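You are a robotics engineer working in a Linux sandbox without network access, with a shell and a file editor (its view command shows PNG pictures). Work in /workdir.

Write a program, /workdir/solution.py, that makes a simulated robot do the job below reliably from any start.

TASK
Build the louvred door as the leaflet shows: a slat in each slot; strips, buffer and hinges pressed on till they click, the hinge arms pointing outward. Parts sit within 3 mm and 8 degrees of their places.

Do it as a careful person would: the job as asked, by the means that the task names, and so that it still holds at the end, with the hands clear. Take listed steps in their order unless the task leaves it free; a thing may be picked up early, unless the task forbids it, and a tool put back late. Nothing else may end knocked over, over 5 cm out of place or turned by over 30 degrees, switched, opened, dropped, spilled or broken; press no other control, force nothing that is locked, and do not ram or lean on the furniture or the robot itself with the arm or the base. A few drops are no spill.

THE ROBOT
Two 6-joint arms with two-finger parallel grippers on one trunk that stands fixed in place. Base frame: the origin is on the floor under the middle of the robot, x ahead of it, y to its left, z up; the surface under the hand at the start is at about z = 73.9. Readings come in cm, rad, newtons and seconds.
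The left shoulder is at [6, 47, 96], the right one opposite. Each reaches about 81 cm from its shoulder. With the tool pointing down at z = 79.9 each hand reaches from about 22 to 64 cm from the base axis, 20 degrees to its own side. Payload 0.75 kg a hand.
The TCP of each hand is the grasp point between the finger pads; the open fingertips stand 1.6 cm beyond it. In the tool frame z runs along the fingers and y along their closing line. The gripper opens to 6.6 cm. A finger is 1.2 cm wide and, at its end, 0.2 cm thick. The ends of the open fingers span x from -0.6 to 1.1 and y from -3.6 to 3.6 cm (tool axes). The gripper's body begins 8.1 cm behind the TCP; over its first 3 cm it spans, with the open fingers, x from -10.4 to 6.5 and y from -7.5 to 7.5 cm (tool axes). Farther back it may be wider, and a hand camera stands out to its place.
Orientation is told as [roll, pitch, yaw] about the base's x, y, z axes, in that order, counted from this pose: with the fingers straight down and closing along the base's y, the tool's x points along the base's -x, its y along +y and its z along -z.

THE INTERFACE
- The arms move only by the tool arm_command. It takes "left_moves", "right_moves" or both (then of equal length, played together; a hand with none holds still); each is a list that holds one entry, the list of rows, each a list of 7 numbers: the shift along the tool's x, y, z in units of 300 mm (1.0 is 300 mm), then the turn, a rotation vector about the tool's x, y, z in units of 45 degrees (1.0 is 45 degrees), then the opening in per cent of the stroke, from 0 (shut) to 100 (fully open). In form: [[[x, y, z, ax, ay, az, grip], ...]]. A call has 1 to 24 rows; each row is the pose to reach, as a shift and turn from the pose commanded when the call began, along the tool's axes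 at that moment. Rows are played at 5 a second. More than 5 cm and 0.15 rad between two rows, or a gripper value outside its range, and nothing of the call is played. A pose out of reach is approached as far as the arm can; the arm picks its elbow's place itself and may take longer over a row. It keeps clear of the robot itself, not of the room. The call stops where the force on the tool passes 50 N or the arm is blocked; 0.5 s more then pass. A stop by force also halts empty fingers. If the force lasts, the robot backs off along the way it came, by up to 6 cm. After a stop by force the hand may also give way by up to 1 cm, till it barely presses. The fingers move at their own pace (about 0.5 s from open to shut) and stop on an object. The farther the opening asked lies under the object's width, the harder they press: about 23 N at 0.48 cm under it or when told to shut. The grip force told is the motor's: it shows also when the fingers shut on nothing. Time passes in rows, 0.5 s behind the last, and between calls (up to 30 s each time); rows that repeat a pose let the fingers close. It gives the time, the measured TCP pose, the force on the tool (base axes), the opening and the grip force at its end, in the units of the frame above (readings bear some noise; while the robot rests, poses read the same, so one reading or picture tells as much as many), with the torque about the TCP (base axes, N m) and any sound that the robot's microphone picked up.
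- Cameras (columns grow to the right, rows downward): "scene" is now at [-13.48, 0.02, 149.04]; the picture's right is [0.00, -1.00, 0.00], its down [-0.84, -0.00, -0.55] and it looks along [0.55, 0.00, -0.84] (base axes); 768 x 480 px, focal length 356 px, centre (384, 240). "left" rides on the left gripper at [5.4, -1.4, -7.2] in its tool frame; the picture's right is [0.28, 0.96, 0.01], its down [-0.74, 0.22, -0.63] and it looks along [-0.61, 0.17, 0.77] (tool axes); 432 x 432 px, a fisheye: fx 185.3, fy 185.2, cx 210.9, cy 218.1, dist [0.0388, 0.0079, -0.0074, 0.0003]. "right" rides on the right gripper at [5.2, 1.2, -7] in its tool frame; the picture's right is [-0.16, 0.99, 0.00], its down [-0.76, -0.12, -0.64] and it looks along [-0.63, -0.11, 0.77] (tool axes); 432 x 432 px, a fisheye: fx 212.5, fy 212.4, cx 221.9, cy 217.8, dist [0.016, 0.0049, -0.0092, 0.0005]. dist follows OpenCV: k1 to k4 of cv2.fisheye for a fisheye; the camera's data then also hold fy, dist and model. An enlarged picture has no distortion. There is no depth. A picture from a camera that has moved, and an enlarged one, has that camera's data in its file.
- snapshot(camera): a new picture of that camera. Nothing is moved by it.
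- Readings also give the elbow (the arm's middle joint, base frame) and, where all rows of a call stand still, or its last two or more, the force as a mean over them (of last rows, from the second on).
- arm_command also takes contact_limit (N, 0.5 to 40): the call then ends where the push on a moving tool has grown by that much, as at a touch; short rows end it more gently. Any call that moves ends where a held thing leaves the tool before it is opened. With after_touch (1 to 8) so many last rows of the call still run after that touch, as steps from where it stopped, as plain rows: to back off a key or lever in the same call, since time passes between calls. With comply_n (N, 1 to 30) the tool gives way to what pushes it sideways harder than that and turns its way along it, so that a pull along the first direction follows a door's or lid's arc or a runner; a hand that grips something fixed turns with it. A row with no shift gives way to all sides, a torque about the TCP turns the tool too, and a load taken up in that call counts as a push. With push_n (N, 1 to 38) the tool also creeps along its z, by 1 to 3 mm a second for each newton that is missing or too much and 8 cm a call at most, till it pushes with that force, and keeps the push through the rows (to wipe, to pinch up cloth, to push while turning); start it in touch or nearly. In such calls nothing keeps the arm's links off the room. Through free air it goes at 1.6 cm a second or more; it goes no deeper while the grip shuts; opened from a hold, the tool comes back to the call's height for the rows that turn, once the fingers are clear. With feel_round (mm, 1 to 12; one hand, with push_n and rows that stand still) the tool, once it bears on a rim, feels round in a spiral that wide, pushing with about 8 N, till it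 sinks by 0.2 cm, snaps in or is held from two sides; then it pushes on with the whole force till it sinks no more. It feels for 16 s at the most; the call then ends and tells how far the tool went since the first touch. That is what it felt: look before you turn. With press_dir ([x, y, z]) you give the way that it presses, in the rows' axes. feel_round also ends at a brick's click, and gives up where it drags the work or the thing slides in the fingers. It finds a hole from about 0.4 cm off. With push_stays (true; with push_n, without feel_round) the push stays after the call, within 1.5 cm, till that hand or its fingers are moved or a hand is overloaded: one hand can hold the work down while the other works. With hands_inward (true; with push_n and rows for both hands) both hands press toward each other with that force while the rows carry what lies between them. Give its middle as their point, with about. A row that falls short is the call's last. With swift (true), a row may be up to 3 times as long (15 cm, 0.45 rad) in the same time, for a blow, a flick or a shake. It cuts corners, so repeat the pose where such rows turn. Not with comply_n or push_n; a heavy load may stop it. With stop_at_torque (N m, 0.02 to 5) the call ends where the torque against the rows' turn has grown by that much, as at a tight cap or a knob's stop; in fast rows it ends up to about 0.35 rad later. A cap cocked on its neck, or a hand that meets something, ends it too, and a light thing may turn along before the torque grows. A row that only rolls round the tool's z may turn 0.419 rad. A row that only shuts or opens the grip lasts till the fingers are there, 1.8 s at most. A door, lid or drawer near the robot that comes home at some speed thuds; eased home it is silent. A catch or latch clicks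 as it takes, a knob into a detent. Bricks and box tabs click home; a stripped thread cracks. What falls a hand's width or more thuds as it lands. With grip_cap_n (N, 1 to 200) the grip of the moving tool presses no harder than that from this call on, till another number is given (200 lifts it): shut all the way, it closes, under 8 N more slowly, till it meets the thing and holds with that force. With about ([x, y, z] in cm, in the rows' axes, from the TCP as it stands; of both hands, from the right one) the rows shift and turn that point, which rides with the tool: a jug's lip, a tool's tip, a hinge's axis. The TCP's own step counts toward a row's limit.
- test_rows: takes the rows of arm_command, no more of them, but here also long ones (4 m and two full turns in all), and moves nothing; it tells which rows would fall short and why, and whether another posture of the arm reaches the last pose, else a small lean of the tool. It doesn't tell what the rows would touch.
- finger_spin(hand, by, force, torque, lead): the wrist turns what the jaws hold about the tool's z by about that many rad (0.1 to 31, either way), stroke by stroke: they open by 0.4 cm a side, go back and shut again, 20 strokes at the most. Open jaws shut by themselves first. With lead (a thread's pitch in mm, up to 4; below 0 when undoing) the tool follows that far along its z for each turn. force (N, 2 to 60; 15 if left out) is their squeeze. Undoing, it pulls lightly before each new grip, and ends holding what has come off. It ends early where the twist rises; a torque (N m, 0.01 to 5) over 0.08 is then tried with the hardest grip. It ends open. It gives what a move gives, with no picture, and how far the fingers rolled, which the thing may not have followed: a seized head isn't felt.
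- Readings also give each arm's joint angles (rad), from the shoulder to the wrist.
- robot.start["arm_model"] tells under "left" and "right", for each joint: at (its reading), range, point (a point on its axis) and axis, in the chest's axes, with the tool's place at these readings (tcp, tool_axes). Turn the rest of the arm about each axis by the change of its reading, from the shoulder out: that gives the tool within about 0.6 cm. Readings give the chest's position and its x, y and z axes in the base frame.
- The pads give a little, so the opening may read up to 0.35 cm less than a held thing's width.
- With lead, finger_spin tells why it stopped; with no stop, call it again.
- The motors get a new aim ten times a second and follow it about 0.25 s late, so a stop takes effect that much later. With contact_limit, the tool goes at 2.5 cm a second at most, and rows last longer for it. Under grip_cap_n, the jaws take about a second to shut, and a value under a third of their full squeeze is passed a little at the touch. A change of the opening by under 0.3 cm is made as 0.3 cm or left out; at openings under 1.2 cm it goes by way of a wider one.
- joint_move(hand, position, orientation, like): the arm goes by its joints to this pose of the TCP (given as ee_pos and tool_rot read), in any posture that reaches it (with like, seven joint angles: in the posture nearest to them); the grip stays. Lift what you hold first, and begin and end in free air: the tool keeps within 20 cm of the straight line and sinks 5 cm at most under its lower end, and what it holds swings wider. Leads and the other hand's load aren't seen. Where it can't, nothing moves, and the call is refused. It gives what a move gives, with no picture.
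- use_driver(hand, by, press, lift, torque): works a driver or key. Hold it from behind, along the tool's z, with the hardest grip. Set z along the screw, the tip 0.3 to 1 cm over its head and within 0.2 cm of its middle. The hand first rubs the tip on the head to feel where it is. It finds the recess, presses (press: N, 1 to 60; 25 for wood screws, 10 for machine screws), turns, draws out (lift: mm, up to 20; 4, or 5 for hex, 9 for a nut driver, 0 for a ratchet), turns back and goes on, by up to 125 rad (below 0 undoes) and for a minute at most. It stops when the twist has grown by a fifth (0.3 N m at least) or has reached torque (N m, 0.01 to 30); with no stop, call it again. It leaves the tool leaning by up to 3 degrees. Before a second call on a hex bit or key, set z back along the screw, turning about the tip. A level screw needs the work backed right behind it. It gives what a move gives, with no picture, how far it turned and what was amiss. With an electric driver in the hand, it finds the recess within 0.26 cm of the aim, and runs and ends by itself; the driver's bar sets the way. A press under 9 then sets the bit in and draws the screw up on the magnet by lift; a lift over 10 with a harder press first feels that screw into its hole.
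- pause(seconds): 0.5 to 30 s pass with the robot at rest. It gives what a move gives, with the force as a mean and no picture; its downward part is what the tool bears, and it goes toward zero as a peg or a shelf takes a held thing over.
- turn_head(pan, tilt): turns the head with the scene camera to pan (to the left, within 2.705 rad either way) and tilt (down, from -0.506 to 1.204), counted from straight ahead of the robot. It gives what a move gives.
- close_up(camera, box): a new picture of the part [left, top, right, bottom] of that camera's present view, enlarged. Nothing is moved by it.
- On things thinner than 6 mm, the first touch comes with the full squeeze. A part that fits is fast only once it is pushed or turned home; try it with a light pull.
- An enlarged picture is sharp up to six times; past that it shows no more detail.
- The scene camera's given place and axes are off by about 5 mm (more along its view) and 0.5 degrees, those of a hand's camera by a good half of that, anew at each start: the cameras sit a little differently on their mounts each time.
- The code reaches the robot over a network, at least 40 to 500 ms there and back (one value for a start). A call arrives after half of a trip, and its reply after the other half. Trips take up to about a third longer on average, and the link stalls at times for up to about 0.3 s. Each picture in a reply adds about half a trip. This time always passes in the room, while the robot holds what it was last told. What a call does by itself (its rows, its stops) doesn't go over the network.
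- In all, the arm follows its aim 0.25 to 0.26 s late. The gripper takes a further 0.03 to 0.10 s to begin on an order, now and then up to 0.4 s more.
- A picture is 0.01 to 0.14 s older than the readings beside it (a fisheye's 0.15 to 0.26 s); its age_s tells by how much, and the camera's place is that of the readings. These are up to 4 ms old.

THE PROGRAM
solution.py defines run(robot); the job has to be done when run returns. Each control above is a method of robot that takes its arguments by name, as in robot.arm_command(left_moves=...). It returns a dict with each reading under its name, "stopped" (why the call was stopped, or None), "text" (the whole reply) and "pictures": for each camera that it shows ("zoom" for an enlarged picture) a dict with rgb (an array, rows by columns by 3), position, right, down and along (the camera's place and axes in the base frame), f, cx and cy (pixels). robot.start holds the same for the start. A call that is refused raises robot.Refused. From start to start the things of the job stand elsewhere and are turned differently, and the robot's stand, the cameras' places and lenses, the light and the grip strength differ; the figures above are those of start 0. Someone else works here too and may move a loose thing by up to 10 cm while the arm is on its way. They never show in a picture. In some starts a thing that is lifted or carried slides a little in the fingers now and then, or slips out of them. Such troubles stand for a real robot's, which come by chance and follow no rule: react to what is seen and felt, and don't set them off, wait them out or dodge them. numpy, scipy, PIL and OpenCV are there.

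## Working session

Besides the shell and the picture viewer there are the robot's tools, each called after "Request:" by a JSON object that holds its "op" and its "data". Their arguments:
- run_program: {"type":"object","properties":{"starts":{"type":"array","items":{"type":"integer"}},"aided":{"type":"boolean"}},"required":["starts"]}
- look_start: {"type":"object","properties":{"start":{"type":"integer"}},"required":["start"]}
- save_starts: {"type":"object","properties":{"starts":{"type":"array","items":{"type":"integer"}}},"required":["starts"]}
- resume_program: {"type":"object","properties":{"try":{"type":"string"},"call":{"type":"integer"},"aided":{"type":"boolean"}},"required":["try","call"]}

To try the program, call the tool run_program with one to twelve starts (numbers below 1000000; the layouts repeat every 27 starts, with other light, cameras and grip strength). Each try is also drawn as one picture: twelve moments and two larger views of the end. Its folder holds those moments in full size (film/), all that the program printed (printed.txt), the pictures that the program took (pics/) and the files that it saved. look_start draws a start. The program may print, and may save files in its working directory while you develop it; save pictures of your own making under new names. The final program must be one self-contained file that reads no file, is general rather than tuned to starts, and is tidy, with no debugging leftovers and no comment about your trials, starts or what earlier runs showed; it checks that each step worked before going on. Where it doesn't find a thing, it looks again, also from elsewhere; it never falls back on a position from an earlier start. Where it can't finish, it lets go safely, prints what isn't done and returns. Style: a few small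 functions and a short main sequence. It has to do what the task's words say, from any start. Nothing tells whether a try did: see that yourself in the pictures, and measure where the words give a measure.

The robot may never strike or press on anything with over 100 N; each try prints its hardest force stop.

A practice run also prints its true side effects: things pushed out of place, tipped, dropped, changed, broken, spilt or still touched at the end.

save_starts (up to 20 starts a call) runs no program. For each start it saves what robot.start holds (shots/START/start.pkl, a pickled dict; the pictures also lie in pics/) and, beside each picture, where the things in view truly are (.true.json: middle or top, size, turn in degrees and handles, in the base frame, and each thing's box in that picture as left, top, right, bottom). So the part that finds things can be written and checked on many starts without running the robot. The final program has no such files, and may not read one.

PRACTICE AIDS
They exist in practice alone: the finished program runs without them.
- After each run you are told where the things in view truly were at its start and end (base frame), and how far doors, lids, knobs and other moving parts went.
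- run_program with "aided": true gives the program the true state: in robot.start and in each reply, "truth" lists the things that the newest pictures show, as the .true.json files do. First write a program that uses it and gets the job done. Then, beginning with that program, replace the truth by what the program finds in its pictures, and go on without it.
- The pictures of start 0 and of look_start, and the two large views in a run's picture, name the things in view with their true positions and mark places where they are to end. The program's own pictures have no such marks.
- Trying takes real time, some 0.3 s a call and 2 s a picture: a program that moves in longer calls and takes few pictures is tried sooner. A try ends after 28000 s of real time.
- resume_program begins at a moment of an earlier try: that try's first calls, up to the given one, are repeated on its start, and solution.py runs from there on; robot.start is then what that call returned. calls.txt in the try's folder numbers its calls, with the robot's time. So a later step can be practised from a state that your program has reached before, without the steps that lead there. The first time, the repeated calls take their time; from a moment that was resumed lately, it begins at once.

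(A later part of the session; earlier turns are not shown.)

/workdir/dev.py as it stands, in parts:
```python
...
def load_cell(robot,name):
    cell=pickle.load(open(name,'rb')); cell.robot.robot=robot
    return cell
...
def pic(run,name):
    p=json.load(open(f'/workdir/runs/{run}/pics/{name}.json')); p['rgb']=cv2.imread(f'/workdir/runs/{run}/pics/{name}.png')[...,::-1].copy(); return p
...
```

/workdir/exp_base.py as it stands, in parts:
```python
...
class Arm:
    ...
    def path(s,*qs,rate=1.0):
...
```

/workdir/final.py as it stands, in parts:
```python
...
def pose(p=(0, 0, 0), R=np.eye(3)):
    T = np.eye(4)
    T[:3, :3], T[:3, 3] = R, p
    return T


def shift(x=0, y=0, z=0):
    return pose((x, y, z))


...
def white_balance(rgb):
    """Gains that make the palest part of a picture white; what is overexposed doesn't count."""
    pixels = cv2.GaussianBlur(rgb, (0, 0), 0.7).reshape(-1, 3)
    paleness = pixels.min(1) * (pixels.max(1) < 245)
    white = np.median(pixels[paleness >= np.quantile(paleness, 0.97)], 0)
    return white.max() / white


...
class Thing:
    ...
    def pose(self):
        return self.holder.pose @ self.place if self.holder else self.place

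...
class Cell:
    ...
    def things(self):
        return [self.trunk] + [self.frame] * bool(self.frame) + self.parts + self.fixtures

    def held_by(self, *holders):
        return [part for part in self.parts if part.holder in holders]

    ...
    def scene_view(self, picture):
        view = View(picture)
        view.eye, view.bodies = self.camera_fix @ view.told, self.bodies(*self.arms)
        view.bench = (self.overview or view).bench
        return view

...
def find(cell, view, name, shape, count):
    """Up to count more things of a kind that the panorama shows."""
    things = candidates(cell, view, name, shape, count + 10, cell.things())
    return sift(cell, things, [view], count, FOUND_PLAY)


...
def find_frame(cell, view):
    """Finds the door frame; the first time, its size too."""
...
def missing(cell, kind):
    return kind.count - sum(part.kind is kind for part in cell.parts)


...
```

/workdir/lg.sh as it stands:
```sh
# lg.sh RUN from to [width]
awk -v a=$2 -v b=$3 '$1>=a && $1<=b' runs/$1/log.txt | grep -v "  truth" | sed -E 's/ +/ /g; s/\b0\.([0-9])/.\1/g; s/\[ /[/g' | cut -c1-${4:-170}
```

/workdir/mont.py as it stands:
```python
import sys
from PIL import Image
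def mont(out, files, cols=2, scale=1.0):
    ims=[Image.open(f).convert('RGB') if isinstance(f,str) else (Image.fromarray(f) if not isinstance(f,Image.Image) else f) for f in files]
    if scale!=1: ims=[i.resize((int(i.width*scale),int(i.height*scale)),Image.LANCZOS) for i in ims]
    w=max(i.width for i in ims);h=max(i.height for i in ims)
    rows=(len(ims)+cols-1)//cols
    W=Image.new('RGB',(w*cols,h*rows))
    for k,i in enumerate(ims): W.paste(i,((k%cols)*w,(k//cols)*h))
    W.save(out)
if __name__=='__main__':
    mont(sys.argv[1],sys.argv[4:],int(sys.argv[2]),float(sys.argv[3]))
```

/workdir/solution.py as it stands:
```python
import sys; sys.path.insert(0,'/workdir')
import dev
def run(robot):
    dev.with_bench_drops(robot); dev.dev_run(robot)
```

Request:
{"op": "run_program", "data": {"starts": [216,218,220,223,226,229,231,234], "aided": true}}

```text
start 216: the program ran to its end; ended at 2218 s after 977 calls; force stops 0; side effects: lv slat5 on the floor; lv frame is still touched; picture: runs/040_start216/film.png
truly, at the start (base frame, cm): door frame middle [45.3, -2.9, 76.2], turned -101.0 degrees; louvre slat middle [59.4, 41.8, 76.4], turned 0.0 degrees; louvre slat middle [58.7, 38.8, 76.4], turned 0.0 degrees; louvre slat middle [58.0, 35.8, 76.4], turned 0.0 degrees; louvre slat middle [57.3, 32.8, 76.4], turned 0.0 degrees; louvre slat middle [56.6, 29.8, 76.4], turned 0.0 degrees; louvre slat middle [56.0, 26.7, 76.4], turned 0.0 degrees; louvre slat middle [55.3, 23.7, 76.4], turned 0.0 degrees; louvre slat middle [54.6, 20.7, 76.4], turned 0.0 degrees; cover strip middle [39.6, -25.6, 74.7], turned -4.0 degrees; cover strip middle [60.8, -25.3, 74.7], turned -90.0 degrees; door hinge middle [49.7, -43.6, 75.4],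 turned 124.0 degrees; door hinge middle [33.1, -43.4, 76.0], turned 67.0 degrees; door buffer middle [40.3, -43.6, 74.7], turned -177.0 degrees; hinge holder middle [42.4, -34.7, 74.8], turned -97.0 degrees
truly, at the end (base frame, cm): door frame middle [30.7, -45.3, 78.3], turned -69.0 degrees; louvre slat middle [28.0, -38.1, 77.4], turned 97.0 degrees; louvre slat middle [29.1, -41.0, 77.6], turned 97.0 degrees; louvre slat middle [30.4, -45.0, 79.5], turned 90.0 degrees; louvre slat middle [31.3, -46.8, 77.9], turned 97.0 degrees; louvre slat middle [32.4, -49.7, 78.1], turned 97.0 degrees; louvre slat middle [30.6, 38.3, 0.2], turned 41.0 degrees; louvre slat middle [33.5, -52.6, 78.3], turned 97.0 degrees; louvre slat middle [34.5, -55.5, 78.4], turned 97.0 degrees; cover strip middle [40.9, -27.7, 74.7], turned 10.0 degrees; cover strip middle [60.8, -25.3, 74.7], turned -90.0 degrees; door hinge middle [49.7, -43.6, 75.4], turned 124.0 degrees; door hinge middle [31.2, -42.5, 75.3], turned 67.0 degrees; door buffer middle [40.3, -43.6, 74.7], turned -177.0 degrees; corner post middle [37.6, 80.3, 82.2], turned -96.0 degrees; plinth clip middle [40.4, -73.9, 76.1], turned -95.0 degrees
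219 DROP slat
724 F slat is not where it should be
769 F slat is not between the right fingers
816 F slat is not between the left fingers
909 F slat is not where it should be
943 DROP slat
956 F door frame is not to be seen
963 F door frame is not to be seen
970 F door frame is not to be seen
977 F door frame is not to be seen
Stopped: the door frame is not to be seen.
Not done: 1 x slat, 2 x strip, 2 x hinge, 1 x buffer
real 2080 cpu 529

start 218: the program ran to its end; ended at 2480 s after 1368 calls; force stops 0; side effects: none; picture: runs/040_start218/film.png
truly, at the start (base frame, cm): door frame middle [44.5, -3.1, 77.3], turned -87.0 degrees; louvre slat middle [31.9, 42.9, 77.5], turned 122.0 degrees; louvre slat middle [33.6, 40.1, 77.5], turned 122.0 degrees; louvre slat middle [35.3, 37.4, 77.5], turned 122.0 degrees; louvre slat middle [37.0, 34.7, 77.5], turned 122.0 degrees; louvre slat middle [38.7, 32.0, 77.5], turned 122.0 degrees; louvre slat middle [40.4, 29.3, 77.5], turned 122.0 degrees; louvre slat middle [42.1, 26.5, 77.5], turned 122.0 degrees; louvre slat middle [43.8, 23.8, 77.5], turned 122.0 degrees; cover strip middle [47.5, -26.1, 75.8], turned 0.0 degrees; cover strip middle [45.9, -45.7, 75.8], turned -1.0 degrees; door hinge middle [69.5, -34.6, 77.1], turned -86.0 degrees; door hinge middle [50.9, -31.0, 76.4], turned -96.0 degrees; door buffer middle [33.8, -30.8, 75.7], turned 35.0 degrees; slat rack middle [37.9, 33.3, 76.0], turned -58.0 degrees; hinge holder middle [46.8, -37.3, 75.8], turned -86.0 degrees
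truly, at the end (base frame, cm): door frame middle [44.5, -3.2, 77.3], turned -87.0 degrees; louvre slat middle [44.1, 4.8, 76.8], turned 93.0 degrees; louvre slat middle [44.0, 8.0, 76.8], turned -87.0 degrees; louvre slat middle [44.3, 1.6, 76.8], turned 93.0 degrees; louvre slat middle [44.4, -1.6, 76.8], turned 93.0 degrees; louvre slat middle [44.5, -4.8, 76.8], turned 93.0 degrees; louvre slat middle [44.7, -8.0, 76.8], turned 93.0 degrees; louvre slat middle [44.9, -11.2, 76.8], turned 93.0 degrees; louvre slat middle [45.1, -14.4, 76.8], turned 93.0 degrees; cover strip middle [52.9, -2.8, 79.4], turned -87.0 degrees; cover strip middle [36.2, -3.6, 79.4], turned 93.0 degrees; door hinge middle [56.8, 8.6, 79.6], turned -88.0 degrees; door hinge middle [57.9, -13.7, 79.6], turned -86.0 degrees; door buffer middle [33.5, -3.7, 78.9], turned 112.0 degrees; corner post middle [29.9, 75.6, 82.2], turned -73.0 degrees; cupboard top middle [38.3, 61.1, 78.2], turned -173.0 degrees
74 DROP slat
555 DROP slat
746 DROP strip
846 DROP strip
965 DROP hinge
The door is built.
real 2086 cpu 254

start 220: the program ran to its end; ended at 1051 s after 689 calls; force stops 0; side effects: lv slat2 was dropped, not set down; picture: runs/040_start220/film.png
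truly, at the start (base frame, cm): door frame middle [41.4, -1.5, 77.1], turned 7.0 degrees; louvre slat middle [23.5, 42.1, 77.3], turned 101.0 degrees; louvre slat middle [25.4, 40.0, 77.3], turned 101.0 degrees; louvre slat middle [27.4, 37.8, 77.3], turned 101.0 degrees; louvre slat middle [29.3, 35.7, 77.3], turned 101.0 degrees; louvre slat middle [31.3, 33.5, 77.3], turned 101.0 degrees; louvre slat middle [33.2, 31.4, 77.3], turned 101.0 degrees; louvre slat middle [35.2, 29.2, 77.3], turned 101.0 degrees; louvre slat middle [37.1, 27.1, 77.3], turned 101.0 degrees; cover strip middle [43.3, -21.1, 75.7], turned 12.0 degrees; cover strip middle [45.1, -28.9, 75.7], turned -172.0 degrees; door hinge middle [64.9, -23.2, 76.9], turned -87.0 degrees; door hinge middle [40.2, -46.4, 76.9], turned 109.0 degrees; door buffer middle [67.8, -38.0, 75.7], turned -22.0 degrees; hinge holder middle [46.8, -36.2, 75.8], turned -79.0 degrees; slat rack middle [30.3, 34.6, 75.9], turned -48.0 degrees
truly, at the end (base frame, cm): door frame middle [38.0, 4.9, 77.1], turned 19.0 degrees; louvre slat middle [33.8, 3.6, 76.7], turned 19.0 degrees; louvre slat middle [36.6, 4.4, 76.7], turned 19.0 degrees; louvre slat middle [54.1, 53.0, 75.3], turned -112.0 degrees; louvre slat middle [39.4, 5.4, 76.7], turned 19.0 degrees; louvre slat middle [52.7, 38.0, 75.3], turned -9.0 degrees; louvre slat middle [42.1, 6.4, 76.7], turned 19.0 degrees; louvre slat middle [47.6, 8.4, 76.7], turned 19.0 degrees; louvre slat middle [44.8, 7.4, 76.7], turned 19.0 degrees; cover strip middle [43.3, -21.1, 75.7], turned 12.0 degrees; cover strip middle [45.1, -28.9, 75.7], turned -172.0 degrees; door hinge middle [64.9, -23.2, 76.9], turned -87.0 degrees; door hinge middle [40.2, -46.4, 76.9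], turned 109.0 degrees; door buffer middle [67.8, -38.0, 75.7], turned -22.0 degrees; board rest middle [29.7, 61.0, 75.6], turned -93.0 degrees; cupboard top middle [32.9, 66.6, 78.1], turned -180.0 degrees
65 F frame is not where it should be
338 DROP slat
420 DROP slat
572 F racked slat is not where it should be
585 F racked slat is not where it should be
599 F racked slat is not where it should be
613 F racked slat is not where it should be
627 F racked slat is not where it should be
642 F racked slat is not where it should be
657 F racked slat is not where it should be
671 F racked slat is not where it should be
686 F racked slat is not where it should be
Stopped: the racked slat is not where it should be.
Not done: 2 x slat, 2 x strip, 2 x hinge, 1 x buffer
real 1024 cpu 186

start 223: the program ran to its end; ended at 1312 s after 854 calls; force stops 0; side effects: none; picture: runs/040_start223/film.png
truly, at the start (base frame, cm): door frame middle [38.5, 1.7, 76.7], turned -101.0 degrees; louvre slat middle [53.5, 44.4, 76.9], turned -178.0 degrees; louvre slat middle [52.6, 41.5, 76.9], turned -177.0 degrees; louvre slat middle [53.8, 38.8, 76.9], turned -178.0 degrees; louvre slat middle [54.0, 35.9, 76.9], turned -178.0 degrees; louvre slat middle [54.1, 33.1, 76.9], turned -178.0 degrees; louvre slat middle [54.2, 30.3, 76.9], turned -178.0 degrees; louvre slat middle [54.4, 27.5, 76.9], turned -178.0 degrees; louvre slat middle [54.5, 24.7, 76.9], turned -178.0 degrees; cover strip middle [53.5, -16.5, 75.4], turned -88.0 degrees; cover strip middle [36.9, -20.3, 75.4], turned 13.0 degrees; door hinge middle [30.1, -46.8, 76.5], turned 150.0 degrees; door hinge middle [39.7, -44.7, 76.5], turned -59.0 degrees; door buffer middle [22.7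, -30.3, 75.4], turned 90.0 degrees; hinge holder middle [37.1, -31.7, 75.4], turned -62.0 degrees; slat rack middle [54.0, 34.5, 75.6], turned -87.0 degrees
truly, at the end (base frame, cm): 
292 DROP slat
315 F slat is not between the left fingers
410 F slat is not between the left fingers
430 F slat is not between the left fingers
445 F racked slat is not where it should be
470 DROP slat
493 F slat is not between the left fingers
618 F slat is not between the left fingers
638 F slat is not between the left fingers
708 F slat is not between the left fingers
728 F slat is not between the left fingers
743 F racked slat is not where it should be
762 F slat is not between the left fingers
782 F slat is not between the left fingers
797 F racked slat is not where it should be
816 F slat is not between the left fingers
836 F slat is not between the left fingers
851 F racked slat is not where it should be
Stopped: the racked slat is not where it should be.
Not done: 2 x slat, 2 x strip, 2 x hinge, 1 x buffer
real 1274 cpu 244

start 226: the program ran to its end; ended at 1371 s after 791 calls; force stops 0; side effects: lv slat1 was dropped, not set down; picture: runs/040_start226/film.png
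truly, at the start (base frame, cm): door frame middle [42.2, 2.1, 76.5], turned -88.0 degrees; louvre slat middle [36.7, 46.5, 76.7], turned 167.0 degrees; louvre slat middle [37.2, 43.1, 76.7], turned 168.0 degrees; louvre slat middle [36.6, 40.1, 76.7], turned 168.0 degrees; louvre slat middle [35.9, 37.0, 76.7], turned 168.0 degrees; louvre slat middle [35.2, 34.0, 76.7], turned 168.0 degrees; louvre slat middle [34.5, 30.9, 76.7], turned 168.0 degrees; louvre slat middle [33.8, 27.9, 76.7], turned 168.0 degrees; louvre slat middle [33.1, 24.8, 76.7], turned 168.0 degrees; cover strip middle [49.7, -22.8, 75.0], turned -177.0 degrees; cover strip middle [47.9, -28.3, 75.0], turned 10.0 degrees; door hinge middle [66.8, -39.1, 76.3], turned -117.0 degrees; door hinge middle [27.9, -23.5, 76.3], turned 104.0 degrees; door buffer middle [59.0, -3.7, 75.0], turned -94.0 degrees; slat rack middle [35.5, 35.5, 75.2], turned -103.0 degrees; hinge holder middle [44.0, -39.4, 77.8], turned 102.0 degrees
truly, at the end (base frame, cm): door frame middle [42.2, 2.1, 76.5], turned -88.0 degrees; louvre slat middle [42.0, 6.8, 76.1], turned 92.0 degrees; louvre slat middle [45.5, 53.3, 74.5], turned -125.0 degrees; louvre slat middle [42.2, 3.6, 76.1], turned 92.0 degrees; louvre slat middle [42.3, 0.5, 76.1], turned 92.0 degrees; louvre slat middle [42.4, -2.6, 76.1], turned 92.0 degrees; louvre slat middle [42.4, -5.7, 76.1], turned 92.0 degrees; louvre slat middle [41.9, 9.9, 76.1], turned -88.0 degrees; louvre slat middle [42.6, -8.9, 76.1], turned 92.0 degrees; cover strip middle [49.7, -22.8, 75.0], turned -177.0 degrees; cover strip middle [47.9, -28.3, 75.0], turned 10.0 degrees; door hinge middle [66.8, -39.1, 76.3], turned -117.0 degrees; door hinge middle [27.9, -23.5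, 76.3], turned 104.0 degrees; door buffer middle [59.0, -3.7, 75.0], turned -94.0 degrees; cupboard top middle [34.9, 65.9, 77.4], turned -175.0 degrees; board rest middle [34.8, 61.6, 74.8], turned -83.0 degrees
148 DROP slat
459 F racked slat has been moved
473 F racked slat is not where it should be
498 DROP slat
590 F racked slat is not where it should be
605 F racked slat is not where it should be
675 F racked slat is not where it should be
689 F racked slat is not where it should be
703 F racked slat is not where it should be
717 F racked slat is not where it should be
731 F racked slat is not where it should be
746 F racked slat is not where it should be
761 F racked slat is not where it should be
775 F racked slat is not where it should be
789 F racked slat is not where it should be
Stopped: the racked slat is not where it should be.
Not done: 1 x slat, 2 x strip, 2 x hinge, 1 x buffer
real 1256 cpu 203

start 229: the program ran to its end; ended at 1441 s after 760 calls; force stops 0; side effects: none; picture: runs/040_start229/film.png
truly, at the start (base frame, cm): door frame middle [39.4, -11.1, 76.4], turned -89.0 degrees; louvre slat middle [31.3, 36.5, 76.6], turned 101.0 degrees; louvre slat middle [31.8, 33.5, 76.6], turned 101.0 degrees; louvre slat middle [32.4, 30.4, 76.6], turned 101.0 degrees; louvre slat middle [33.0, 27.4, 76.6], turned 101.0 degrees; louvre slat middle [33.6, 24.3, 76.6], turned 101.0 degrees; louvre slat middle [34.2, 21.3, 76.6], turned 101.0 degrees; louvre slat middle [34.8, 18.2, 76.6], turned 101.0 degrees; louvre slat middle [35.4, 15.2, 76.6], turned 101.0 degrees; cover strip middle [40.8, -34.2, 74.9], turned 11.0 degrees; cover strip middle [42.1, -40.1, 74.9], turned 8.0 degrees; door hinge middle [49.0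, -55.9, 76.2], turned 4.0 degrees; door hinge middle [67.9, -34.6, 76.2], turned -106.0 degrees; door buffer middle [70.5, -27.2, 74.9], turned -73.0 degrees; hinge holder middle [41.7, -47.6, 75.0], turned -86.0 degrees; slat rack middle [33.3, 25.8, 75.1], turned -79.0 degrees
truly, at the end (base frame, cm): door frame middle [39.4, -11.1, 76.4], turned -89.0 degrees; louvre slat middle [39.2, -3.4, 75.9], turned 91.0 degrees; louvre slat middle [39.3, -6.5, 75.9], turned 91.0 degrees; louvre slat middle [39.3, -9.6, 75.9], turned 91.0 degrees; louvre slat middle [39.3, -12.7, 75.9], turned 91.0 degrees; louvre slat middle [37.7, 46.1, 76.4], turned 48.0 degrees; louvre slat middle [39.6, -15.8, 75.9], turned 91.0 degrees; louvre slat middle [39.5, -18.9, 75.9], turned 91.0 degrees; louvre slat middle [39.6, -22.0, 75.9], turned 91.0 degrees; cover strip middle [40.8, -34.2, 74.9], turned 11.0 degrees; cover strip middle [42.1, -40.1, 74.9], turned 8.0 degrees; door hinge middle [49.0, -55.9, 76.2], turned 4.0 degrees; door hinge middle [67.9, -34.6, 76.2], turned -106.0 degrees; door buffer middle [70.5, -27.2, 74.9], turned -73.0 degrees; corner post middle [28.0, 71.9, 81.8], turned -64.0 degrees; corner post middle [34.1, 72.3, 81.8], turned -70.0 degrees
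303 DROP slat
642 DROP slat
660 F racked slat is not where it should be
674 F racked slat is not where it should be
688 F racked slat is not where it should be
702 F racked slat is not where it should be
716 F racked slat is not where it should be
730 F racked slat is not where it should be
744 F racked slat is not where it should be
758 F racked slat is not where it should be
Stopped: the racked slat is not where it should be.
Not done: 1 x slat, 2 x strip, 2 x hinge, 1 x buffer
real 1239 cpu 167

start 231: the program ran to its end; ended at 920 s after 658 calls; force stops 0; side effects: lv slat7 was dropped, not set down; picture: runs/040_start231/film.png
truly, at the start (base frame, cm): door frame middle [43.6, 1.0, 75.2], turned -172.0 degrees; louvre slat middle [48.1, 45.5, 75.4], turned 0.0 degrees; louvre slat middle [48.1, 42.6, 75.4], turned 0.0 degrees; louvre slat middle [48.1, 39.7, 75.4], turned 0.0 degrees; louvre slat middle [48.1, 36.8, 75.4], turned 0.0 degrees; louvre slat middle [48.1, 33.9, 75.4], turned 0.0 degrees; louvre slat middle [48.1, 31.0, 75.4], turned 0.0 degrees; louvre slat middle [48.1, 28.1, 75.4], turned 0.0 degrees; louvre slat middle [48.2, 25.2, 75.4], turned 0.0 degrees; cover strip middle [43.2, -19.3, 73.8], turned 5.0 degrees; cover strip middle [48.7, -26.2, 73.8], turned 3.0 degrees; door hinge middle [25.9, -35.1, 74.3], turned 38.0 degrees; door hinge middle [41.1, -44.1, 75.0], turned 121.0 degrees; door buffer middle [60.4, -35.2, 73.8], turned -115.0 degrees; hinge holder middle [42.9, -33.6, 73.9], turned -93.0 degrees
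truly, at the end (base frame, cm): 
72 DROP slat
313 F racked slat is not where it should be
327 F racked slat is not where it should be
341 F racked slat is not where it should be
407 F racked slat is not where it should be
421 F racked slat is not where it should be
435 F racked slat is not where it should be
449 F racked slat is not where it should be
518 F racked slat is not where it should be
532 F racked slat is not where it should be
556 DROP slat
574 F racked slat is not where it should be
593 F slat is not between the left fingers
613 F slat is not between the left fingers
628 F racked slat is not where it should be
642 F racked slat is not where it should be
656 F racked slat is not where it should be
Stopped: the racked slat is not where it should be.
Not done: 2 x slat, 2 x strip, 2 x hinge, 1 x buffer
real 964 cpu 218

start 234: the program ran to its end; ended at 1729 s after 1034 calls; force stops 0; side effects: lv strip1 is still touched; picture: runs/040_start234/film.png
truly, at the start (base frame, cm): door frame middle [39.5, -8.0, 75.3], turned -19.0 degrees; louvre slat middle [52.3, 31.9, 75.5], turned 68.0 degrees; louvre slat middle [51.1, 29.1, 75.5], turned 68.0 degrees; louvre slat middle [50.0, 26.2, 75.5], turned 68.0 degrees; louvre slat middle [48.9, 23.4, 75.5], turned 68.0 degrees; louvre slat middle [47.7, 20.5, 75.5], turned 68.0 degrees; louvre slat middle [46.6, 17.7, 75.5], turned 68.0 degrees; louvre slat middle [45.4, 14.8, 75.5], turned 68.0 degrees; louvre slat middle [44.3, 12.0, 75.5], turned 68.0 degrees; cover strip middle [31.5, -34.2, 73.9], turned -10.0 degrees; cover strip middle [35.1, -41.1, 73.9], turned -9.0 degrees; door hinge middle [55.6, -50.5, 74.4], turned 7.0 degrees; door hinge middle [26.9, -25.8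, 74.4], turned -85.0 degrees; door buffer middle [38.7, -58.3, 73.9], turned -171.0 degrees; slat rack middle [48.3, 22.0, 74.1], turned -112.0 degrees; hinge holder middle [31.2, -47.3, 73.9], turned -100.0 degrees
truly, at the end (base frame, cm): door frame middle [34.3, -2.8, 75.3], turned -27.0 degrees; louvre slat middle [30.3, -0.7, 74.9], turned 153.0 degrees; louvre slat middle [33.0, -2.2, 74.9], turned 153.0 degrees; louvre slat middle [24.8, 2.1, 74.9], turned 153.0 degrees; louvre slat middle [35.7, -3.5, 74.9], turned 153.0 degrees; louvre slat middle [38.4, -5.0, 74.9], turned 153.0 degrees; louvre slat middle [41.2, -6.3, 74.9], turned 153.0 degrees; louvre slat middle [43.9, -7.7, 74.9], turned 153.0 degrees; louvre slat middle [27.6, 0.7, 74.9], turned 153.0 degrees; cover strip middle [30.8, -9.9, 77.4], turned 153.0 degrees; cover strip middle [22.2, 53.8, 107.3], turned -1.0 degrees; door hinge middle [55.6, -50.5, 74.4], turned 7.0 degrees; door hinge middle [26.9, -25.8, 74.4], turned -85.0 degrees; door buffer middle [38.7, -58.3, 73.9], turned -172.0 degrees; corner post middle [40.9, 69.4, 81.1], turned -105.0 degrees; hinge holder middle [31.2, -47.3, 73.9], turned -100.0 degrees
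74 DROP slat
395 DROP slat
773 DROP strip
891 DROP strip
960 F strip is not where it should be
973 F door frame is not to be seen
983 F door frame is not to be seen
993 F door frame is not to be seen
1002 F door frame is not to be seen
1010 F door frame is not to be seen
1018 F door frame is not to be seen
1026 F door frame is not to be seen
Stopped: the door frame is not to be seen.
Not done: 1 x strip, 2 x hinge, 1 x buffer
real 1613 cpu 214
```

```bash
cd /workdir && cp final.py solution.py
sh lg.sh 040_start223 292 470 170 | grep -v -E "find (strip|hinge|buffer|holder)|rel |misfit|frame \[" | head -70; ls runs/040_start223 | awk '/0(29|3[01]|40|41)/' | tr '\n' ' '
```

```text
 292 DROP slat [34.84 29.251 85.15 ] 4.28
 295 FAILED dropped
 299 NOW [([38.2, 32.0, 74.9], -158.0, 180)]
 305 find racked slat 5 ['*89', '*89', '*88', '*87', '*73', '47', '45', '45'] [52.3 42. 77. ] [53.2 44.8 77. ] [53.5 39.2 77. ]
 305 pick left w0.6 at [0. -2.4 .8] z[0. 0. -1.] x[-0. -1. -0.] 5.92 0 [0. 0. 0.]
 310 look pick [.64] 45/100 96/121 w44 like .73 [.14 .07 -.21 0. .02 .01]
 314 err 0 [.024 -.104 -.016 .003 -.002 -.002] 2.02
 315 closed .0 .6
 315 FAILED the slat is not between the left fingers
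 325 find racked slat 5 ['*90', '*88', '*88', '*88', '*72', '47', '44', '44'] [52.2 42. 77. ] [53.5 39.2 77. ] [53.2 44.8 77. ]
 325 pick left w0.6 at [0. -2.4 .8] z[0. 0. -1.] x[-0. -1. -0.] 6.79 0 [0. 0. 0.]
 330 look pick [.94] 93/100 90/93 w91 like 1.0 [.01 .01 0. -0. -0. -0. ]
 334 err 0 [.11 .043 .014 .003 .006 -.002] 1.57
 335 closed .45 .6
 339 look lifted [.84] 84/105 73/81 w79 like .94 [-.18 -.01 .09 -.01 -0. -0. ]
 339 bring inf 4.82 0
 339 swap w0.6 at [0. -2.4 .8] z[0. 0. -1.] x[-0. -1. -0.]
 349 look meet [.78] 69/101 72/100 111/123 w60 like .55 [.22 .01 .12 .02 -.01 .01]
 352 err 0 [.106 -.089 -.068 .004 .002 .002] 1.94
 353 closed .45 .6
 360 look taken [.83] 83/107 32/41 111/124 w77 like .92 [-.07 -0. .07 -.02 -.01 0. ]
 362 bring 1.38 8.56 -1
 364 witness 216 6.01
 367 err 5.14 [-.047 .149 -.075 -.003 -.002 .004] 1.75
 372 look hover [.9] 106/121 35/40 72/74 w85 | 358/416 274/310 246/258 w85 like .7 [-0. 0. -.03 .01 0. 0. ] [-0. 0. 0. 0. -0. 0.]
 374 err 4.14 [-.078 -.153 -0. .008 -0. .002] 1.74
 379 look hover [.9] 108/124 36/41 70/73 w84 | 352/414 248/286 256/269 w84 like .67 [-.01 -0. -0. -0. 0. 0. ] [-0. 0. 0. 0. -0. 0.]
 382 err 3.69 [.057 .003 .071 .001 -.001 -.002] 1.74
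 391 look in [.91] 96/108 33/37 57/58 w79 | 352/404 192/231 278/294 w82 like .7 [0. 0. -.01 -0. -0. 0. ] [-.01 -.01 .01 0. 0. -0. ]
 391 depth [.7 1. 1.3 1.6]
 399 look seated [.96] 77/78 59/63 76/77 w70 | 357/428 279/316 309/329 w83 like .94 [-.01 -.05 -.08 .01 0. -0. ] [0. -.02 -.01 -0. -0. 0. ]
 399 ===== slat 4
 399 pick left w0.6 at [0. 2.4 .8] z[0. .3 -1. ] x[-0. -1. -.3] 5.78 0 [0. 0. 0.]
 405 look pick [.6] 42/89 84/121 w31 like .74 [.09 .08 -.16 .01 .02 .01]
 409 err 0 [-.055 .059 .056 -.003 0. -.001] 2.31
 410 closed .0 .6
 410 FAILED the slat is not between the left fingers
 420 find racked slat 4 ['*89', '*88', '*88', '*67', '48', '48', '46'] [53.5 39.2 77. ] [53.2 44.8 77. ] [52.2 42. 77. ]
 420 pick left w0.6 at [0. -2.4 .8] z[0. .5 -.9] x[-0. -.9 -.5] 4.49 0 [0. 0. 0.]
 425 look pick [.59] 39/97 90/121 w33 like .58 [-.01 .03 -.01 .01 .01 .01]
 429 err 0 [.112 -.186 -.001 .007 .006 -.008] 2.66
 430 closed .0 .6
 430 FAILED the slat is not between the left fingers
 440 find racked slat 4 ['*89', '*89', '*88', '*68', '51', '46', '44'] [52.3 42. 77. ] [53.5 39.2 77. ] [53.2 44.8 77. ]
 440 pick left w0.6 at [0. 0. .8] z[0. .5 -.9] x[-0. -.9 -.5] 4.05 0 [0. 0. 0.]
 445 look pick [.54] 29/91 87/121 w26 like .64 [.02 .04 -.06 .01 .02 .01]
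 445 FAILED the racked slat is not where it should be
 455 find racked slat 4 ['*89', '*89', '*87', '*72', '47', '44', '43'] [53.5 39.2 77. ] [52.3 42. 77. ] [53.2 44.8 77. ]
 455 pick left w0.6 at [0. -2.4 .8] z[0. .3 -1. ] x[-0. -1. -.3] 6.89 0 [0. 0. 0.]
 460 look pick [.93] 95/99 86/93 w90 like .99 [.02 .02 -.03 -0. -0. -0. ]
 464 err 0 [-.1 -.066 -.021 .002 -.002 .003] 1.93
 465 closed .45 .6
 469 look lifted [.79] 73/102 63/68 w63 like .88 [.08 -.01 .14 -.01 -0. 0. ]
 470 DROP slat [34.838 55.743 88.075] 4.36
f0290_lifted.jpg f0305_survey.jpg f0310_pick.jpg f0405_pick.jpg 
```

```bash
cd /workdir && grep -l "pics" t*.py | tr '\n' ' '; cat t55.py; ls runs/040_start223/pics | wc -l; ls runs/040_start223/*.pkl | tr '\n' ' '; sed -n 296,308p runs/040_start223/calls.txt | cut -c1-150; sed -n 90,172p dev.py
```

```text
t25.py t28.py t42.py t44.py t50.py t51.py t55.py from dev import *
import re
def pano(run):
    cell=load_cell(None,min(glob.glob(f'runs/{run}/cell*.pkl'),key=lambda f:int(re.findall(r'cell(\d+)',f)[0])))
    G=white_balance(pic(run,'000_scene')['rgb'])
    def tint(p): p['rgb']=(p['rgb']*G).round().clip(0,255).astype(np.uint8); return p
    names=sorted((os.path.basename(f)[:-4] for f in glob.glob(f'runs/{run}/pics/*.png')),key=lambda n:int(n.split('_')[0]))
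    i=next(i for i,n in enumerate(names) if n.endswith('scene') and (np.array_equal(pic(run,n)['rgb'],cell.overview.rgb) or np.array_equal(tint(pic(run,n))['rgb'],cell.overview.rgb)))
    t=[tint(pic(run,n)) for n in names[i+1:i+7]]; cell.overview=None; cell.overview=cell.scene_view(tint(pic(run,names[i])))
    return cell,cell.scene_view({**t[0],'rgb':np.vstack([np.hstack([p['rgb'] for p in t[i:i+3]]) for i in (0,3)])})
if __name__=='__main__':
  os.makedirs('pano',exist_ok=True)
  for d in sorted(glob.glob('runs/028_*')+glob.glob('runs/03[123]_*')):
    run=os.path.basename(d)
    try: cell,v=pano(run)
    except Exception as e: print(run,'skip'); continue
    pickle.dump((cell,v),open(f'pano/{run}.pkl','wb'))
    pale,light=size(hue(v.tone-v.bench))/size(hue(v.bench)),v.tone[...,2]-v.bench[2]
    out=[]
    for p in cell.parts:
        if p.name=='strip':
            uv=v.pixels(apply(p.pose,spots(p.shape,'white'))); w=v.at(v.paints['white'],uv); bad=w<.6
            out.append('%.2f up%.1f'%(w.mean(),p.pose[2,2])+(' pale %.2f..%.2f light %.2f..%.2f'%(*np.quantile(v.at(pale,uv)[bad],[.2,.8]),*np.quantile(v.at(light,uv)[bad],[.2,.8])) if bad.any() else ''))
    print(run[:3]+run[-3:],(np.exp(v.bench)-40).round(),' | '.join(out))
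650
runs/040_start223/cell130.pkl runs/040_start223/cell202.pkl runs/040_start223/cell274.pkl runs/040_start223/cell399.pkl runs/040_start223/cell58.pkl runs/040_start223/cell605.pkl runs/040_start223/cell697.pkl runs/040_start223/k0445_bad.pkl runs/040_start223/k0743_bad.pkl runs/040_start223/k0797_bad.pkl runs/040_start223/k0851_bad.pkl 296 444.0 s arm_command
297 445.2 s arm_command
298 449.3 s arm_command
299 449.5 s snapshot
300 449.7 s close_up
301 449.9 s close_up
302 450.1 s close_up
303 450.3 s close_up
304 450.6 s close_up
305 450.8 s close_up
306 461.6 s arm_command
307 465.8 s arm_command
308 466.9 s pause
TRACE=[]
def trace(arm):
    r=arm.reply; n=arm.name
    TRACE.append((n,arm.command.copy(),arm.read.copy(),r.get(n+'_mean force',r[n+'_contact_force']),r[n+'_moment'],r['clock']))
    extra=[l for l in r['text'].split('\n') if not l.startswith(('left_','right_','left joints','right joints','clock','chest','head','stops so far'))]
    if extra: log('   TEXT',extra,[k for k in r if not k.startswith(('left','right','st','text','c','head','truth','pic'))])
def force(arm): return np.array(arm.reply.get(arm.name+'_mean force',arm.reply[arm.name+'_contact_force']))
def true_in_frame(cell,name):
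    tr=cell.robot.snapshot(camera='scene')['truth']; t=truth_of(tr,'door frame')[0]; k=cell.scale
    F=shift(*t['centre'][:2],t['foot_top_z'][0]+3.4*k)@turn(Z*t['yaw']*DEG)
    log('TRUE frame',t['centre'],t['yaw'],[(p.round(1).tolist(),u['tilt']) for u in truth_of(tr,name) for p in [apply(inv(F),np.array(u['centre']))/k] if abs(p[0])<17 and abs(p[1])<13])
class Fake:
    """offline robot: zooms are put together from stored pictures"""
    def __init__(s,D,pics=None):
        s.D=D; s.start=D['start']; s.n=0
        s.pics=pics if pics is not None else D['tiles']+[p[1] if isinstance(p,tuple) else p for p in D['parts']]
    def snapshot(s,camera): return {'pictures':{'scene':s.D['scene']}}
    def close_up(s,camera,box):
        s.n+=1; p=dict(s.D['scene']); k=768/(box[2]-box[0])
        p.update(f=p['f']*k,cx=(p['cx']-box[0])*k,cy=(p['cy']-box[1])*k)
        u,v=np.meshgrid(np.arange(768)+.5,np.arange(480)+.5); x,y=(u-p['cx'])/p['f'],(v-p['cy'])/p['f']; out=None
        for q in [s.D['scene']]+sorted(s.pics,key=lambda q:q['f']):
            U,V=(x*q['f']+q['cx']-.5).astype(np.float32),(y*q['f']+q['cy']-.5).astype(np.float32); h,w=q['rgb'].shape[:2]
            a=(np.minimum(np.minimum(U,w-1-U),np.minimum(V,h-1-V))/12).clip(0,1)[...,None]
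            if out is not None and not a.any(): continue
            src=q['rgb'] if q['f']<1.3*p['f'] else cv2.GaussianBlur(q['rgb'],(0,0),.4*q['f']/p['f'])
            im=cv2.remap(src,U,V,cv2.INTER_CUBIC,borderMode=cv2.BORDER_REPLICATE).astype(np.float32)
            out=im if out is None else out*(1-a)+im*a
        p['rgb']=out.astype(np.uint8); return {'pictures':{'zoom':p}}
TN=dict(frame='door frame',racked='louvre slat',slat='louvre slat',strip='cover strip',hinge='door hinge',buffer='door buffer',holder='hinge holder')
def fake_cell(s):
    D=data(s); cell=Cell(Fake(D)); cell.truth=D['truth']
    for a in cell.arms: a.read=a.ik(shift(24,54*a.side,110)@TOOL_DOWN)
    o=cell.overview=View(D['scene']); k,z=cell.scale,cell.table=true_scale(D); t=truth_of(D['truth'],'door frame')[0]
    F=shift(*t['centre'][:2],z+3.4*k)@turn(Z*t['yaw']*DEG); cell.frame=Thing('frame',FRAME.scaled(k),F); v=cell.zoom(apply(F,FRAME.skin*1.2))
    fix=lambda x:o.told@untwist(x)@inv(o.told)
    f=Fit([v],lambda x:[[(cell.frame.shape,inv(fix(x)@v.told)@F)]],SCENE_CAMERA_ERROR).search().refine()
    cell.camera_fix=fix(f.x); o.eye=cell.camera_fix@o.told
    return cell

def show_things(cell,views,tag,things=None):
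    views=views if isinstance(views,list) else [views]; ims=[]
    for v in views:
        ims.append(draw(v,[(t.shape if things is None or t in things else t.bulk,inv(v.eye)@t.pose) for t in cell.things()],1 if v.size[0]>800 else 2 if v.dist is not None else 1.8))
    _n[0]+=1; h=max(i.shape[0] for i in ims)
    cv2.imwrite(f'f{CALLS[0]:04d}_{tag}.jpg',np.hstack([np.pad(i,((0,h-i.shape[0]),(0,0),(0,0))) for i in ims])[...,::-1])
def failed(cell,e):
    log('FAILED',e); str(e)!='dropped' and print(CALLS[0],'F',str(e)[4:44])
    if cell.robot.robot.truth: log('   truth',[(t['name'][-6:],t['centre'],t['yaw'],t['tilt']) for t in cell.robot.robot.truth if t['name'] in TN.values()])
class Counting:
    def __init__(s,robot): s.r=robot; s.start=robot.start; s.Refused=robot.Refused; s.truth=s.scene_truth=s.pending=None
    def __getattr__(s,n):
        def call(**k):
            if CALLS[0]==LIMIT[0]: LIMIT[0]=0; raise Lost('too many calls')
            CALLS[0]+=1; r=getattr(s.r,n)(**k)
            if r.get('truth') and r.get('pictures'): s.truth=r['truth']
            if r.get('truth') and k=={'camera':'scene'}: s.scene_truth=r['truth']; s.pending and log('   NOW',[(t['centre'],t['yaw'],t['tilt']) for t in r['truth'] if t['name']==TN[s.pending] and not (s.pending=='slat' and t['tilt'] in (54,55,56,89,90,91,124,125,126))]); s.pending=None
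            return r
        return call
def checkpoint(cell,name): save_cell(cell,f'cell{CALLS[0]}.pkl'); log('=====',name,len(cell.held_by(cell.frame)))
def dev_run(robot,resume=None,call=0,count=13):
    robot=Counting(robot); LOG[0]=open('log.txt','w'); t=time.time(); CALLS[0]=call
    if not resume: run(robot)
    else:
        cell=load_cell(robot,f'/workdir/runs/{resume}/cell{call}.pkl'); cell.mishaps=0
        try:
            for name,seat in seats(cell.scale)[len(cell.held_by(cell.frame)):][:count]: mount(cell,name,seat)
        except Lost as e: print('LOST',e); log('LOST',e)
        clear_hands(cell); report(cell)
    print('real %d cpu %d'%(time.time()-t,time.process_time()))
def crops(cell,views,part,N=200,pad=20):
    row=[]
    for v in views:
        uv=v.pixels(part.skin); c=(uv.min(0)+uv.max(0))/2; h=np.ptp(uv,axis=0).max()/2*1.25+pad; k=N/(2*h)
        M=np.array([[k,0,N/2-k*c[0]],[0,k,N/2-k*c[1]]]); im=cv2.warpAffine(v.rgb,M,(N,N),flags=cv2.INTER_CUBIC); im2=im.copy()
        sc=[(t.shape,inv(v.eye)@t.pose) for t in cell.things()+[part]]+[(s,inv(v.eye)@T) for s,T in v.bodies]
        P,al,_=v.edges(part.shape,inv(v.eye)@part.pose,sc)
        if len(P):
            for p in v.place(inv(v.eye)@part.pose,P,al)[0]@M[:,:2].T+M[:,2]: cv2.circle(im2,(int(p[0]*16),int(p[1]*16)),8,(255,0,0),-1,cv2.LINE_AA,4)
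        row+=[im,im2]
    return np.hstack(row+[np.zeros_like(im)]*(6-len(row)))
def vsave(rows): cv2.imwrite('/workdir/v.png',np.vstack(rows)[...,::-1])
```

```bash
cd /workdir && ls runs/040_start223/pics | grep scene.png | tr '\n' ' '; grep -c -E "snapshot|close_up" runs/040_start223/calls.txt; awk '$1<=299' runs/040_start223/calls.txt | grep -c -E "snapshot|close_up"; head -3 runs/040_start223/calls.txt; grep -n "def load_cell" -A12 dev.py
```

```text
000_scene.png 005_scene.png 063_scene.png 338_scene.png 359_scene.png 458_scene.png 479_scene.png 494_scene.png 523_scene.png 543_scene.png 671_scene.png 691_scene.png 762_scene.png 782_scene.png 796_scene.png 816_scene.png 836_scene.png 850_scene.png 870_scene.png 890_scene.png 322
99
1 1.3 s turn_head
2 4.8 s arm_command
3 8.6 s arm_command
44:def load_cell(robot,name):
45-    cell=pickle.load(open(name,'rb')); cell.robot.robot=robot
46-    return cell
47-KEEP={'bad','about'}
48-def keep(cell,tag,*a): cell.truth=getattr(getattr(cell.robot,'robot',None),'scene_truth',None); tag in KEEP and save_cell((cell,*a),f'k{CALLS[0]:04d}_{tag}.pkl')
49-def tally(fit):
50-    L=fit.labels
51-    return ' | '.join(' '.join('%d/%d'%(fit.hits[m].sum(),m.sum()) for i in range(len(fit.views)) for m in [(L[:,0]==i)&(L[:,1]==j)])+' w%d'%(100*fit.worst_match(j)) for j in np.unique(L[:,1]))
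52-def aided_start(robot):
53-    cell=Cell(robot)
54-    for arm in cell.arms: park(cell,arm)
55-    robot.turn_head(pan=0,tilt=0.88)
56-    r=robot.snapshot(camera='scene'); cell.overview=View(r['pictures']['scene']); cell.truth=r['truth']
```

```bash
cd /workdir && cat >> dev.py <<'E'

def survey_at(run,call):
    """the cell and the panorama of the survey that ends at or after this call"""
    import re
    num=lambda f:int(re.findall(r'cell(\d+)',f)[0])
    cell=load_cell(None,max([f for f in glob.glob(f'runs/{run}/cell*.pkl') if num(f)<=call+7] or [min(glob.glob(f'runs/{run}/cell*.pkl'),key=num)],key=num))
    G=white_balance(pic(run,'000_scene')['rgb'])
    def tint(n): p=pic(run,n); p['rgb']=(p['rgb']*G).round().clip(0,255).astype(np.uint8); return p
    names=sorted((os.path.basename(f)[:-4] for f in glob.glob(f'runs/{run}/pics/*.png')),key=lambda n:int(n.split('_')[0]))[3:]
    calls=[int(l.split()[0]) for l in open(f'runs/{run}/calls.txt') if 'snapshot' in l or 'close_up' in l]
    i=next(i for i,(n,c) in enumerate(zip(names,calls)) if n.endswith('scene') and c+6>=call)
    for a in cell.arms: a.read=a.ik(shift(24,54*a.side,110)@TOOL_DOWN)-a.offset
    t=[tint(n) for n in names[i+1:i+7]]; cell.overview=cell.scene_view(tint(names[i]))
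    for p in cell.things(): p.likeness=0
    return cell,cell.scene_view({**t[0],'rgb':np.vstack([np.hstack([p['rgb'] for p in t[i:i+3]]) for i in (0,3)])})
E
cat > t76.py <<'E'
from dev import *
import dev
dev.log=lambda *a:None
for a in sys.argv[1:]:
    run,call=a.split(':'); cell,v=survey_at(run.replace('/','_start'),int(call)); find_frame(cell,v)
    cell.parts=cell.held_by(cell.frame); cell.fixtures=[]; k=cell.kinds['slat']; n=missing(cell,k)
    F=[t for name in ('racked slat','slat') for t in find(cell,v,name,k.shape,n)]
    F.sort(key=lambda t:-t.pose[1,3])
    print(a,n,' '.join('%s%d@%.0f,%.0f'%(t.name[0],100*t.likeness,*t.pose[:2,3]) for t in F),flush=True)
E
(python t76.py 040/223:305 040/223:743 040/220:580 040/226:468 040/229:668 040/231:322 040/231:582 > o_0.txt 2>&1 & python t76.py 038/189:55 038/190:55 038/191:55 038/192:55 038/193:55 038/196:55 039/199:55 039/204:55 039/207:55 > o_1.txt 2>&1; wait); cat o_0.txt o_1.txt
```

```text
040/223:305 5 r89@53,45 r89@52,42 r88@53,39 r87@54,36 s93@38,32 r73@37,32
040/223:743 2 s91@38,52 s94@31,39 r68@30,38
040/220:580 2 s95@54,53 r63@52,52 s94@53,38
040/226:468 3 r83@37,46 r89@37,43 s79@57,42 r94@55,41
040/229:668 1 s86@39,47 r72@38,46
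040/231:322 4 r89@48,45 r86@48,43 r87@48,40 s93@36,38 r69@35,37
040/231:582 2 s95@37,55 r63@32,54 s93@36,38 r69@35,37
038/189:55 8 r75@59,42 r86@59,39 r88@58,36 r87@57,33 r87@57,30 r88@56,27 r88@55,24 r89@55,21
038/190:55 8 r89@38,53 r88@39,50 r92@39,47 r90@40,44 r91@40,41 r89@41,38 r88@41,35 r88@42,32
038/191:55 8 r89@32,43 r92@34,40 r95@36,37 r95@37,35 r96@39,32 r96@41,29 r94@42,27 r92@44,24
038/192:55 8 r91@37,36 r90@38,33 r84@39,31 r91@40,28 r94@42,26 r90@43,23 r86@44,21 r89@45,18
038/193:55 8 r81@24,42 r87@26,40 r90@28,38 r90@30,36 r88@32,34 r92@34,32 r92@36,29 r92@37,27
038/196:55 8 r88@53,45 r88@52,42 r88@53,39 r86@53,36 r87@54,34 r88@54,31 r87@54,28 r88@54,25
039/199:55 8 r75@37,46 r90@37,43 r89@37,40 r91@36,37 r91@35,34 r89@35,31 r91@34,28 r90@33,25
039/204:55 8 r88@48,45 r87@48,43 r88@48,40 r89@48,37 r89@48,34 r87@48,31 r86@48,28 r86@48,25
039/207:55 8 r89@52,32 r88@51,29 r90@50,26 r89@48,24 r89@47,21 r88@46,18 r89@45,15 r91@44,12
```

```bash
cd /workdir && sh lg.sh 040_start216 219 250 150 | grep -v -E "find (strip|hinge|buffer|holder)|rel |misfit|frame \[" | head; echo ...;  sh lg.sh 040_start216 690 945 150 | grep -v -E "find (strip|hinge|buffer|holder)|rel |misfit|frame \[" | awk '!($2=="pick" && s[$1]++>1)' | head -90; ls runs/040_start216 | awk '/^[fk]0(7|8|9)/' | tr '\n' ' '
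```

```text
 219 DROP slat [32.664 46.002 87.144] 7.39
 220 TEXT ['heard: thud, thud'] ['heard']
 222 FAILED dropped
 226 NOW [([30.6, 38.3, .2], 41.0, 0)]
 232 find racked slat 6 ['*88', '*87', '*87', '*86', '*74', '47', '46', '45', '44'] [58.1 35.8 76.4] [58.8 38.8 76.4] [57.4 32.7 76.4]
 232 find [] 3 []
 240 find slat 1 ['0', '0']
 240 pick left w0.6 at [0. 0. .8] z[0. .3 -1. ] x[-0. -1. -.3] 6.28 0 [0. 0. 0.]
 245 look pick [.95] 91/95 98/102 w93 like .92 [-.02 -.02 .04 -0. -0. -0. ]
 249 err 0 [-.016 .09 .027 -.002 -.003 -.007] 1.49
...
 697 find slat 1 ['0', '0']
 708 find slat 1 ['*53', '53', '53', '0'] [45.7 -6.8 77.5]
 708 find slat 1 ['*53', '53', '51', '48'] [45.7 -6.8 77.4]
 718 find slat 1 ['*55', '55', '54', '43'] [42.7 -9.5 77.7]
 718 find slat 1 ['*61', '57', '55', '55'] [42.6 -9.4 78.9]
 718 pick right w0.6 at [0. 0. .8] z[0. .3 -1. ] x[-0. -1. -.3] 6.64 0 [0. 0. 0.]
 724 look pick [.53] 18/59 74/111 w31 like .08 [.03 .01 -.07 -0. 0. 0. ]
 724 FAILED the slat is not where it should be
 734 find [] 1 []
 734 find [] 3 []
 743 find slat 1 ['*51', '41', '41', '0'] [42.8 -2.2 81.1]
 743 find slat 1 ['*52', '50', '49', '47'] [42.8 -2.2 80.8]
 751 find [] 1 []
 751 find [] 3 []
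 759 find slat 1 ['*54', '*53', '49', '0'] [41.4 -10.9 81.1] [43.1 -9.4 78.8]
 759 find slat 1 ['*56', '55', '54', '52'] [41.5 -10.9 81.1]
 759 pick right w0.6 at [0. 0. .8] z[0. 0. -1.] x[-0. -1. -0.] 2.14 0 [0. 0. 0.]
 764 look pick [.69] 46/84 99/126 w57 like .67 [-.24 -.6 -.05 0. -.01 -0. ]
 768 err 0 [.022 .012 -.052 -.003 -.001 .004] 1.13
 769 closed .0 .6
 769 FAILED the slat is not between the right fingers
 780 find [] 1 []
 780 find [] 3 []
 787 find slat 1 ['*51', '49', '49', '40'] [44.4 -13. 77.5]
 787 find slat 1 ['42', '41', '40', '35']
 795 find [] 1 []
 795 find [] 3 []
 803 find slat 1 ['*52', '52', '31', '11'] [44.8 -9.7 78. ]
 803 find slat 1 ['*55', '52', '52', '48'] [44.7 -9.8 78. ]
 803 pick left w3.3 at [-.3 6.7 0. ] z[.9 -.5 -0. ] x[-.5 -.9 -0. ] 15.35 12 [.245 .107 .112]
 811 look pick [.64] 94/125 13/40 w38 like .15 [.21 -.03 .06 0. 0. 0. ]
 815 err -.35 [-.135 -.01 -.056 .003 -.001 .002] 1.1
 816 closed .0 3.3
 816 FAILED the slat is not between the left fingers
 827 find [] 1 []
 827 find [] 3 []
 835 find slat 1 ['*50', '43', '42', '35'] [44.7 -13.9 77.6]
 835 find slat 1 ['*50', '49', '47', '46'] [44.7 -13.9 77.6]
 843 find [] 1 []
 843 find [] 3 []
 851 find slat 1 ['47', '40', '19', '0']
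 851 find slat 1 ['*50', '49', '48', '53'] [40.5 -8. 83.8]
 859 find slat 1 ['5', '0', '0']
 869 find slat 1 ['0', '0']
 877 find slat 1 ['0', '0']
 886 find slat 1 ['39', '29', '0', '0']
 886 find slat 1 ['41', '39', '38', '38']
 894 find slat 1 ['36', '34', '10', '0']
 894 find slat 1 ['*56', '47', '44', '44'] [42.3 -7.2 77.9]
 904 find slat 1 ['*50', '41', '0', '0'] [42.4 -13.3 77.8]
 904 find slat 1 ['*54', '53', '53', '52'] [41.6 -12.5 79. ]
 904 pick right w0.6 at [0. 2.6 .8] z[0. .3 -1. ] x[-0. -1. -.3] 3.66 0 [0. 0. 0.]
 909 look pick [.49] 53/85 29/80 w40 like .5 [-.01 -.03 -.11 .01 0. -0. ]
 909 FAILED the slat is not where it should be
 919 find [] 1 []
 919 find [] 3 []
 927 find slat 1 ['*54', '42', '24', '20'] [44.8 -13.9 77.5]
 927 find slat 1 ['*53', '51', '50', '45'] [44.7 -13.9 77.7]
 927 pick right w3.3 at [.1 2.6 0. ] z[1. 0. -0.] x[0. -1. -0.] 9.87 0 [0. 0. 0.]
 933 look pick [.67] 74/102 68/110 w47 like .78 [-.17 .04 .2 -.01 0. -0. ]
 937 err -.35 [.145 -.035 .176 .002 .005 -.007] 1.3
 938 closed 3.5 3.3
 942 look lifted [.66, .67] 70/94 58/95 w56 like .71 [-.12 -.08 .29 .01 -0. .02]
 943 DROP slat [33.909 -56.157 83.914] 3.44
f0708_about.jpg f0718_about.jpg f0724_pick.jpg f0734_survey.jpg f0743_about.jpg f0751_survey.jpg f0759_about.jpg f0764_pick.jpg f0780_survey.jpg f0787_about.jpg f0795_survey.jpg f0803_about.jpg f0811_pick.jpg f0827_survey.jpg f0835_about.jpg f0843_survey.jpg f0851_about.jpg f0859_about.jpg f0869_about.jpg f0877_about.jpg f0886_about.jpg f0894_about.jpg f0904_about.jpg f0909_pick.jpg f0919_survey.jpg f0927_about.jpg f0933_pick.jpg f0942_lifted.jpg k0708_about.pkl k0718_about.pkl k0724_bad.pkl k0743_about.pkl k0759_about.pkl k0787_about.pkl k0803_about.pkl k0835_about.pkl k0851_about.pkl k0859_about.pkl k0869_about.pkl k0877_about.pkl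 k0886_about.pkl k0894_about.pkl k0904_about.pkl k0909_bad.pkl k0927_about.pkl 
```

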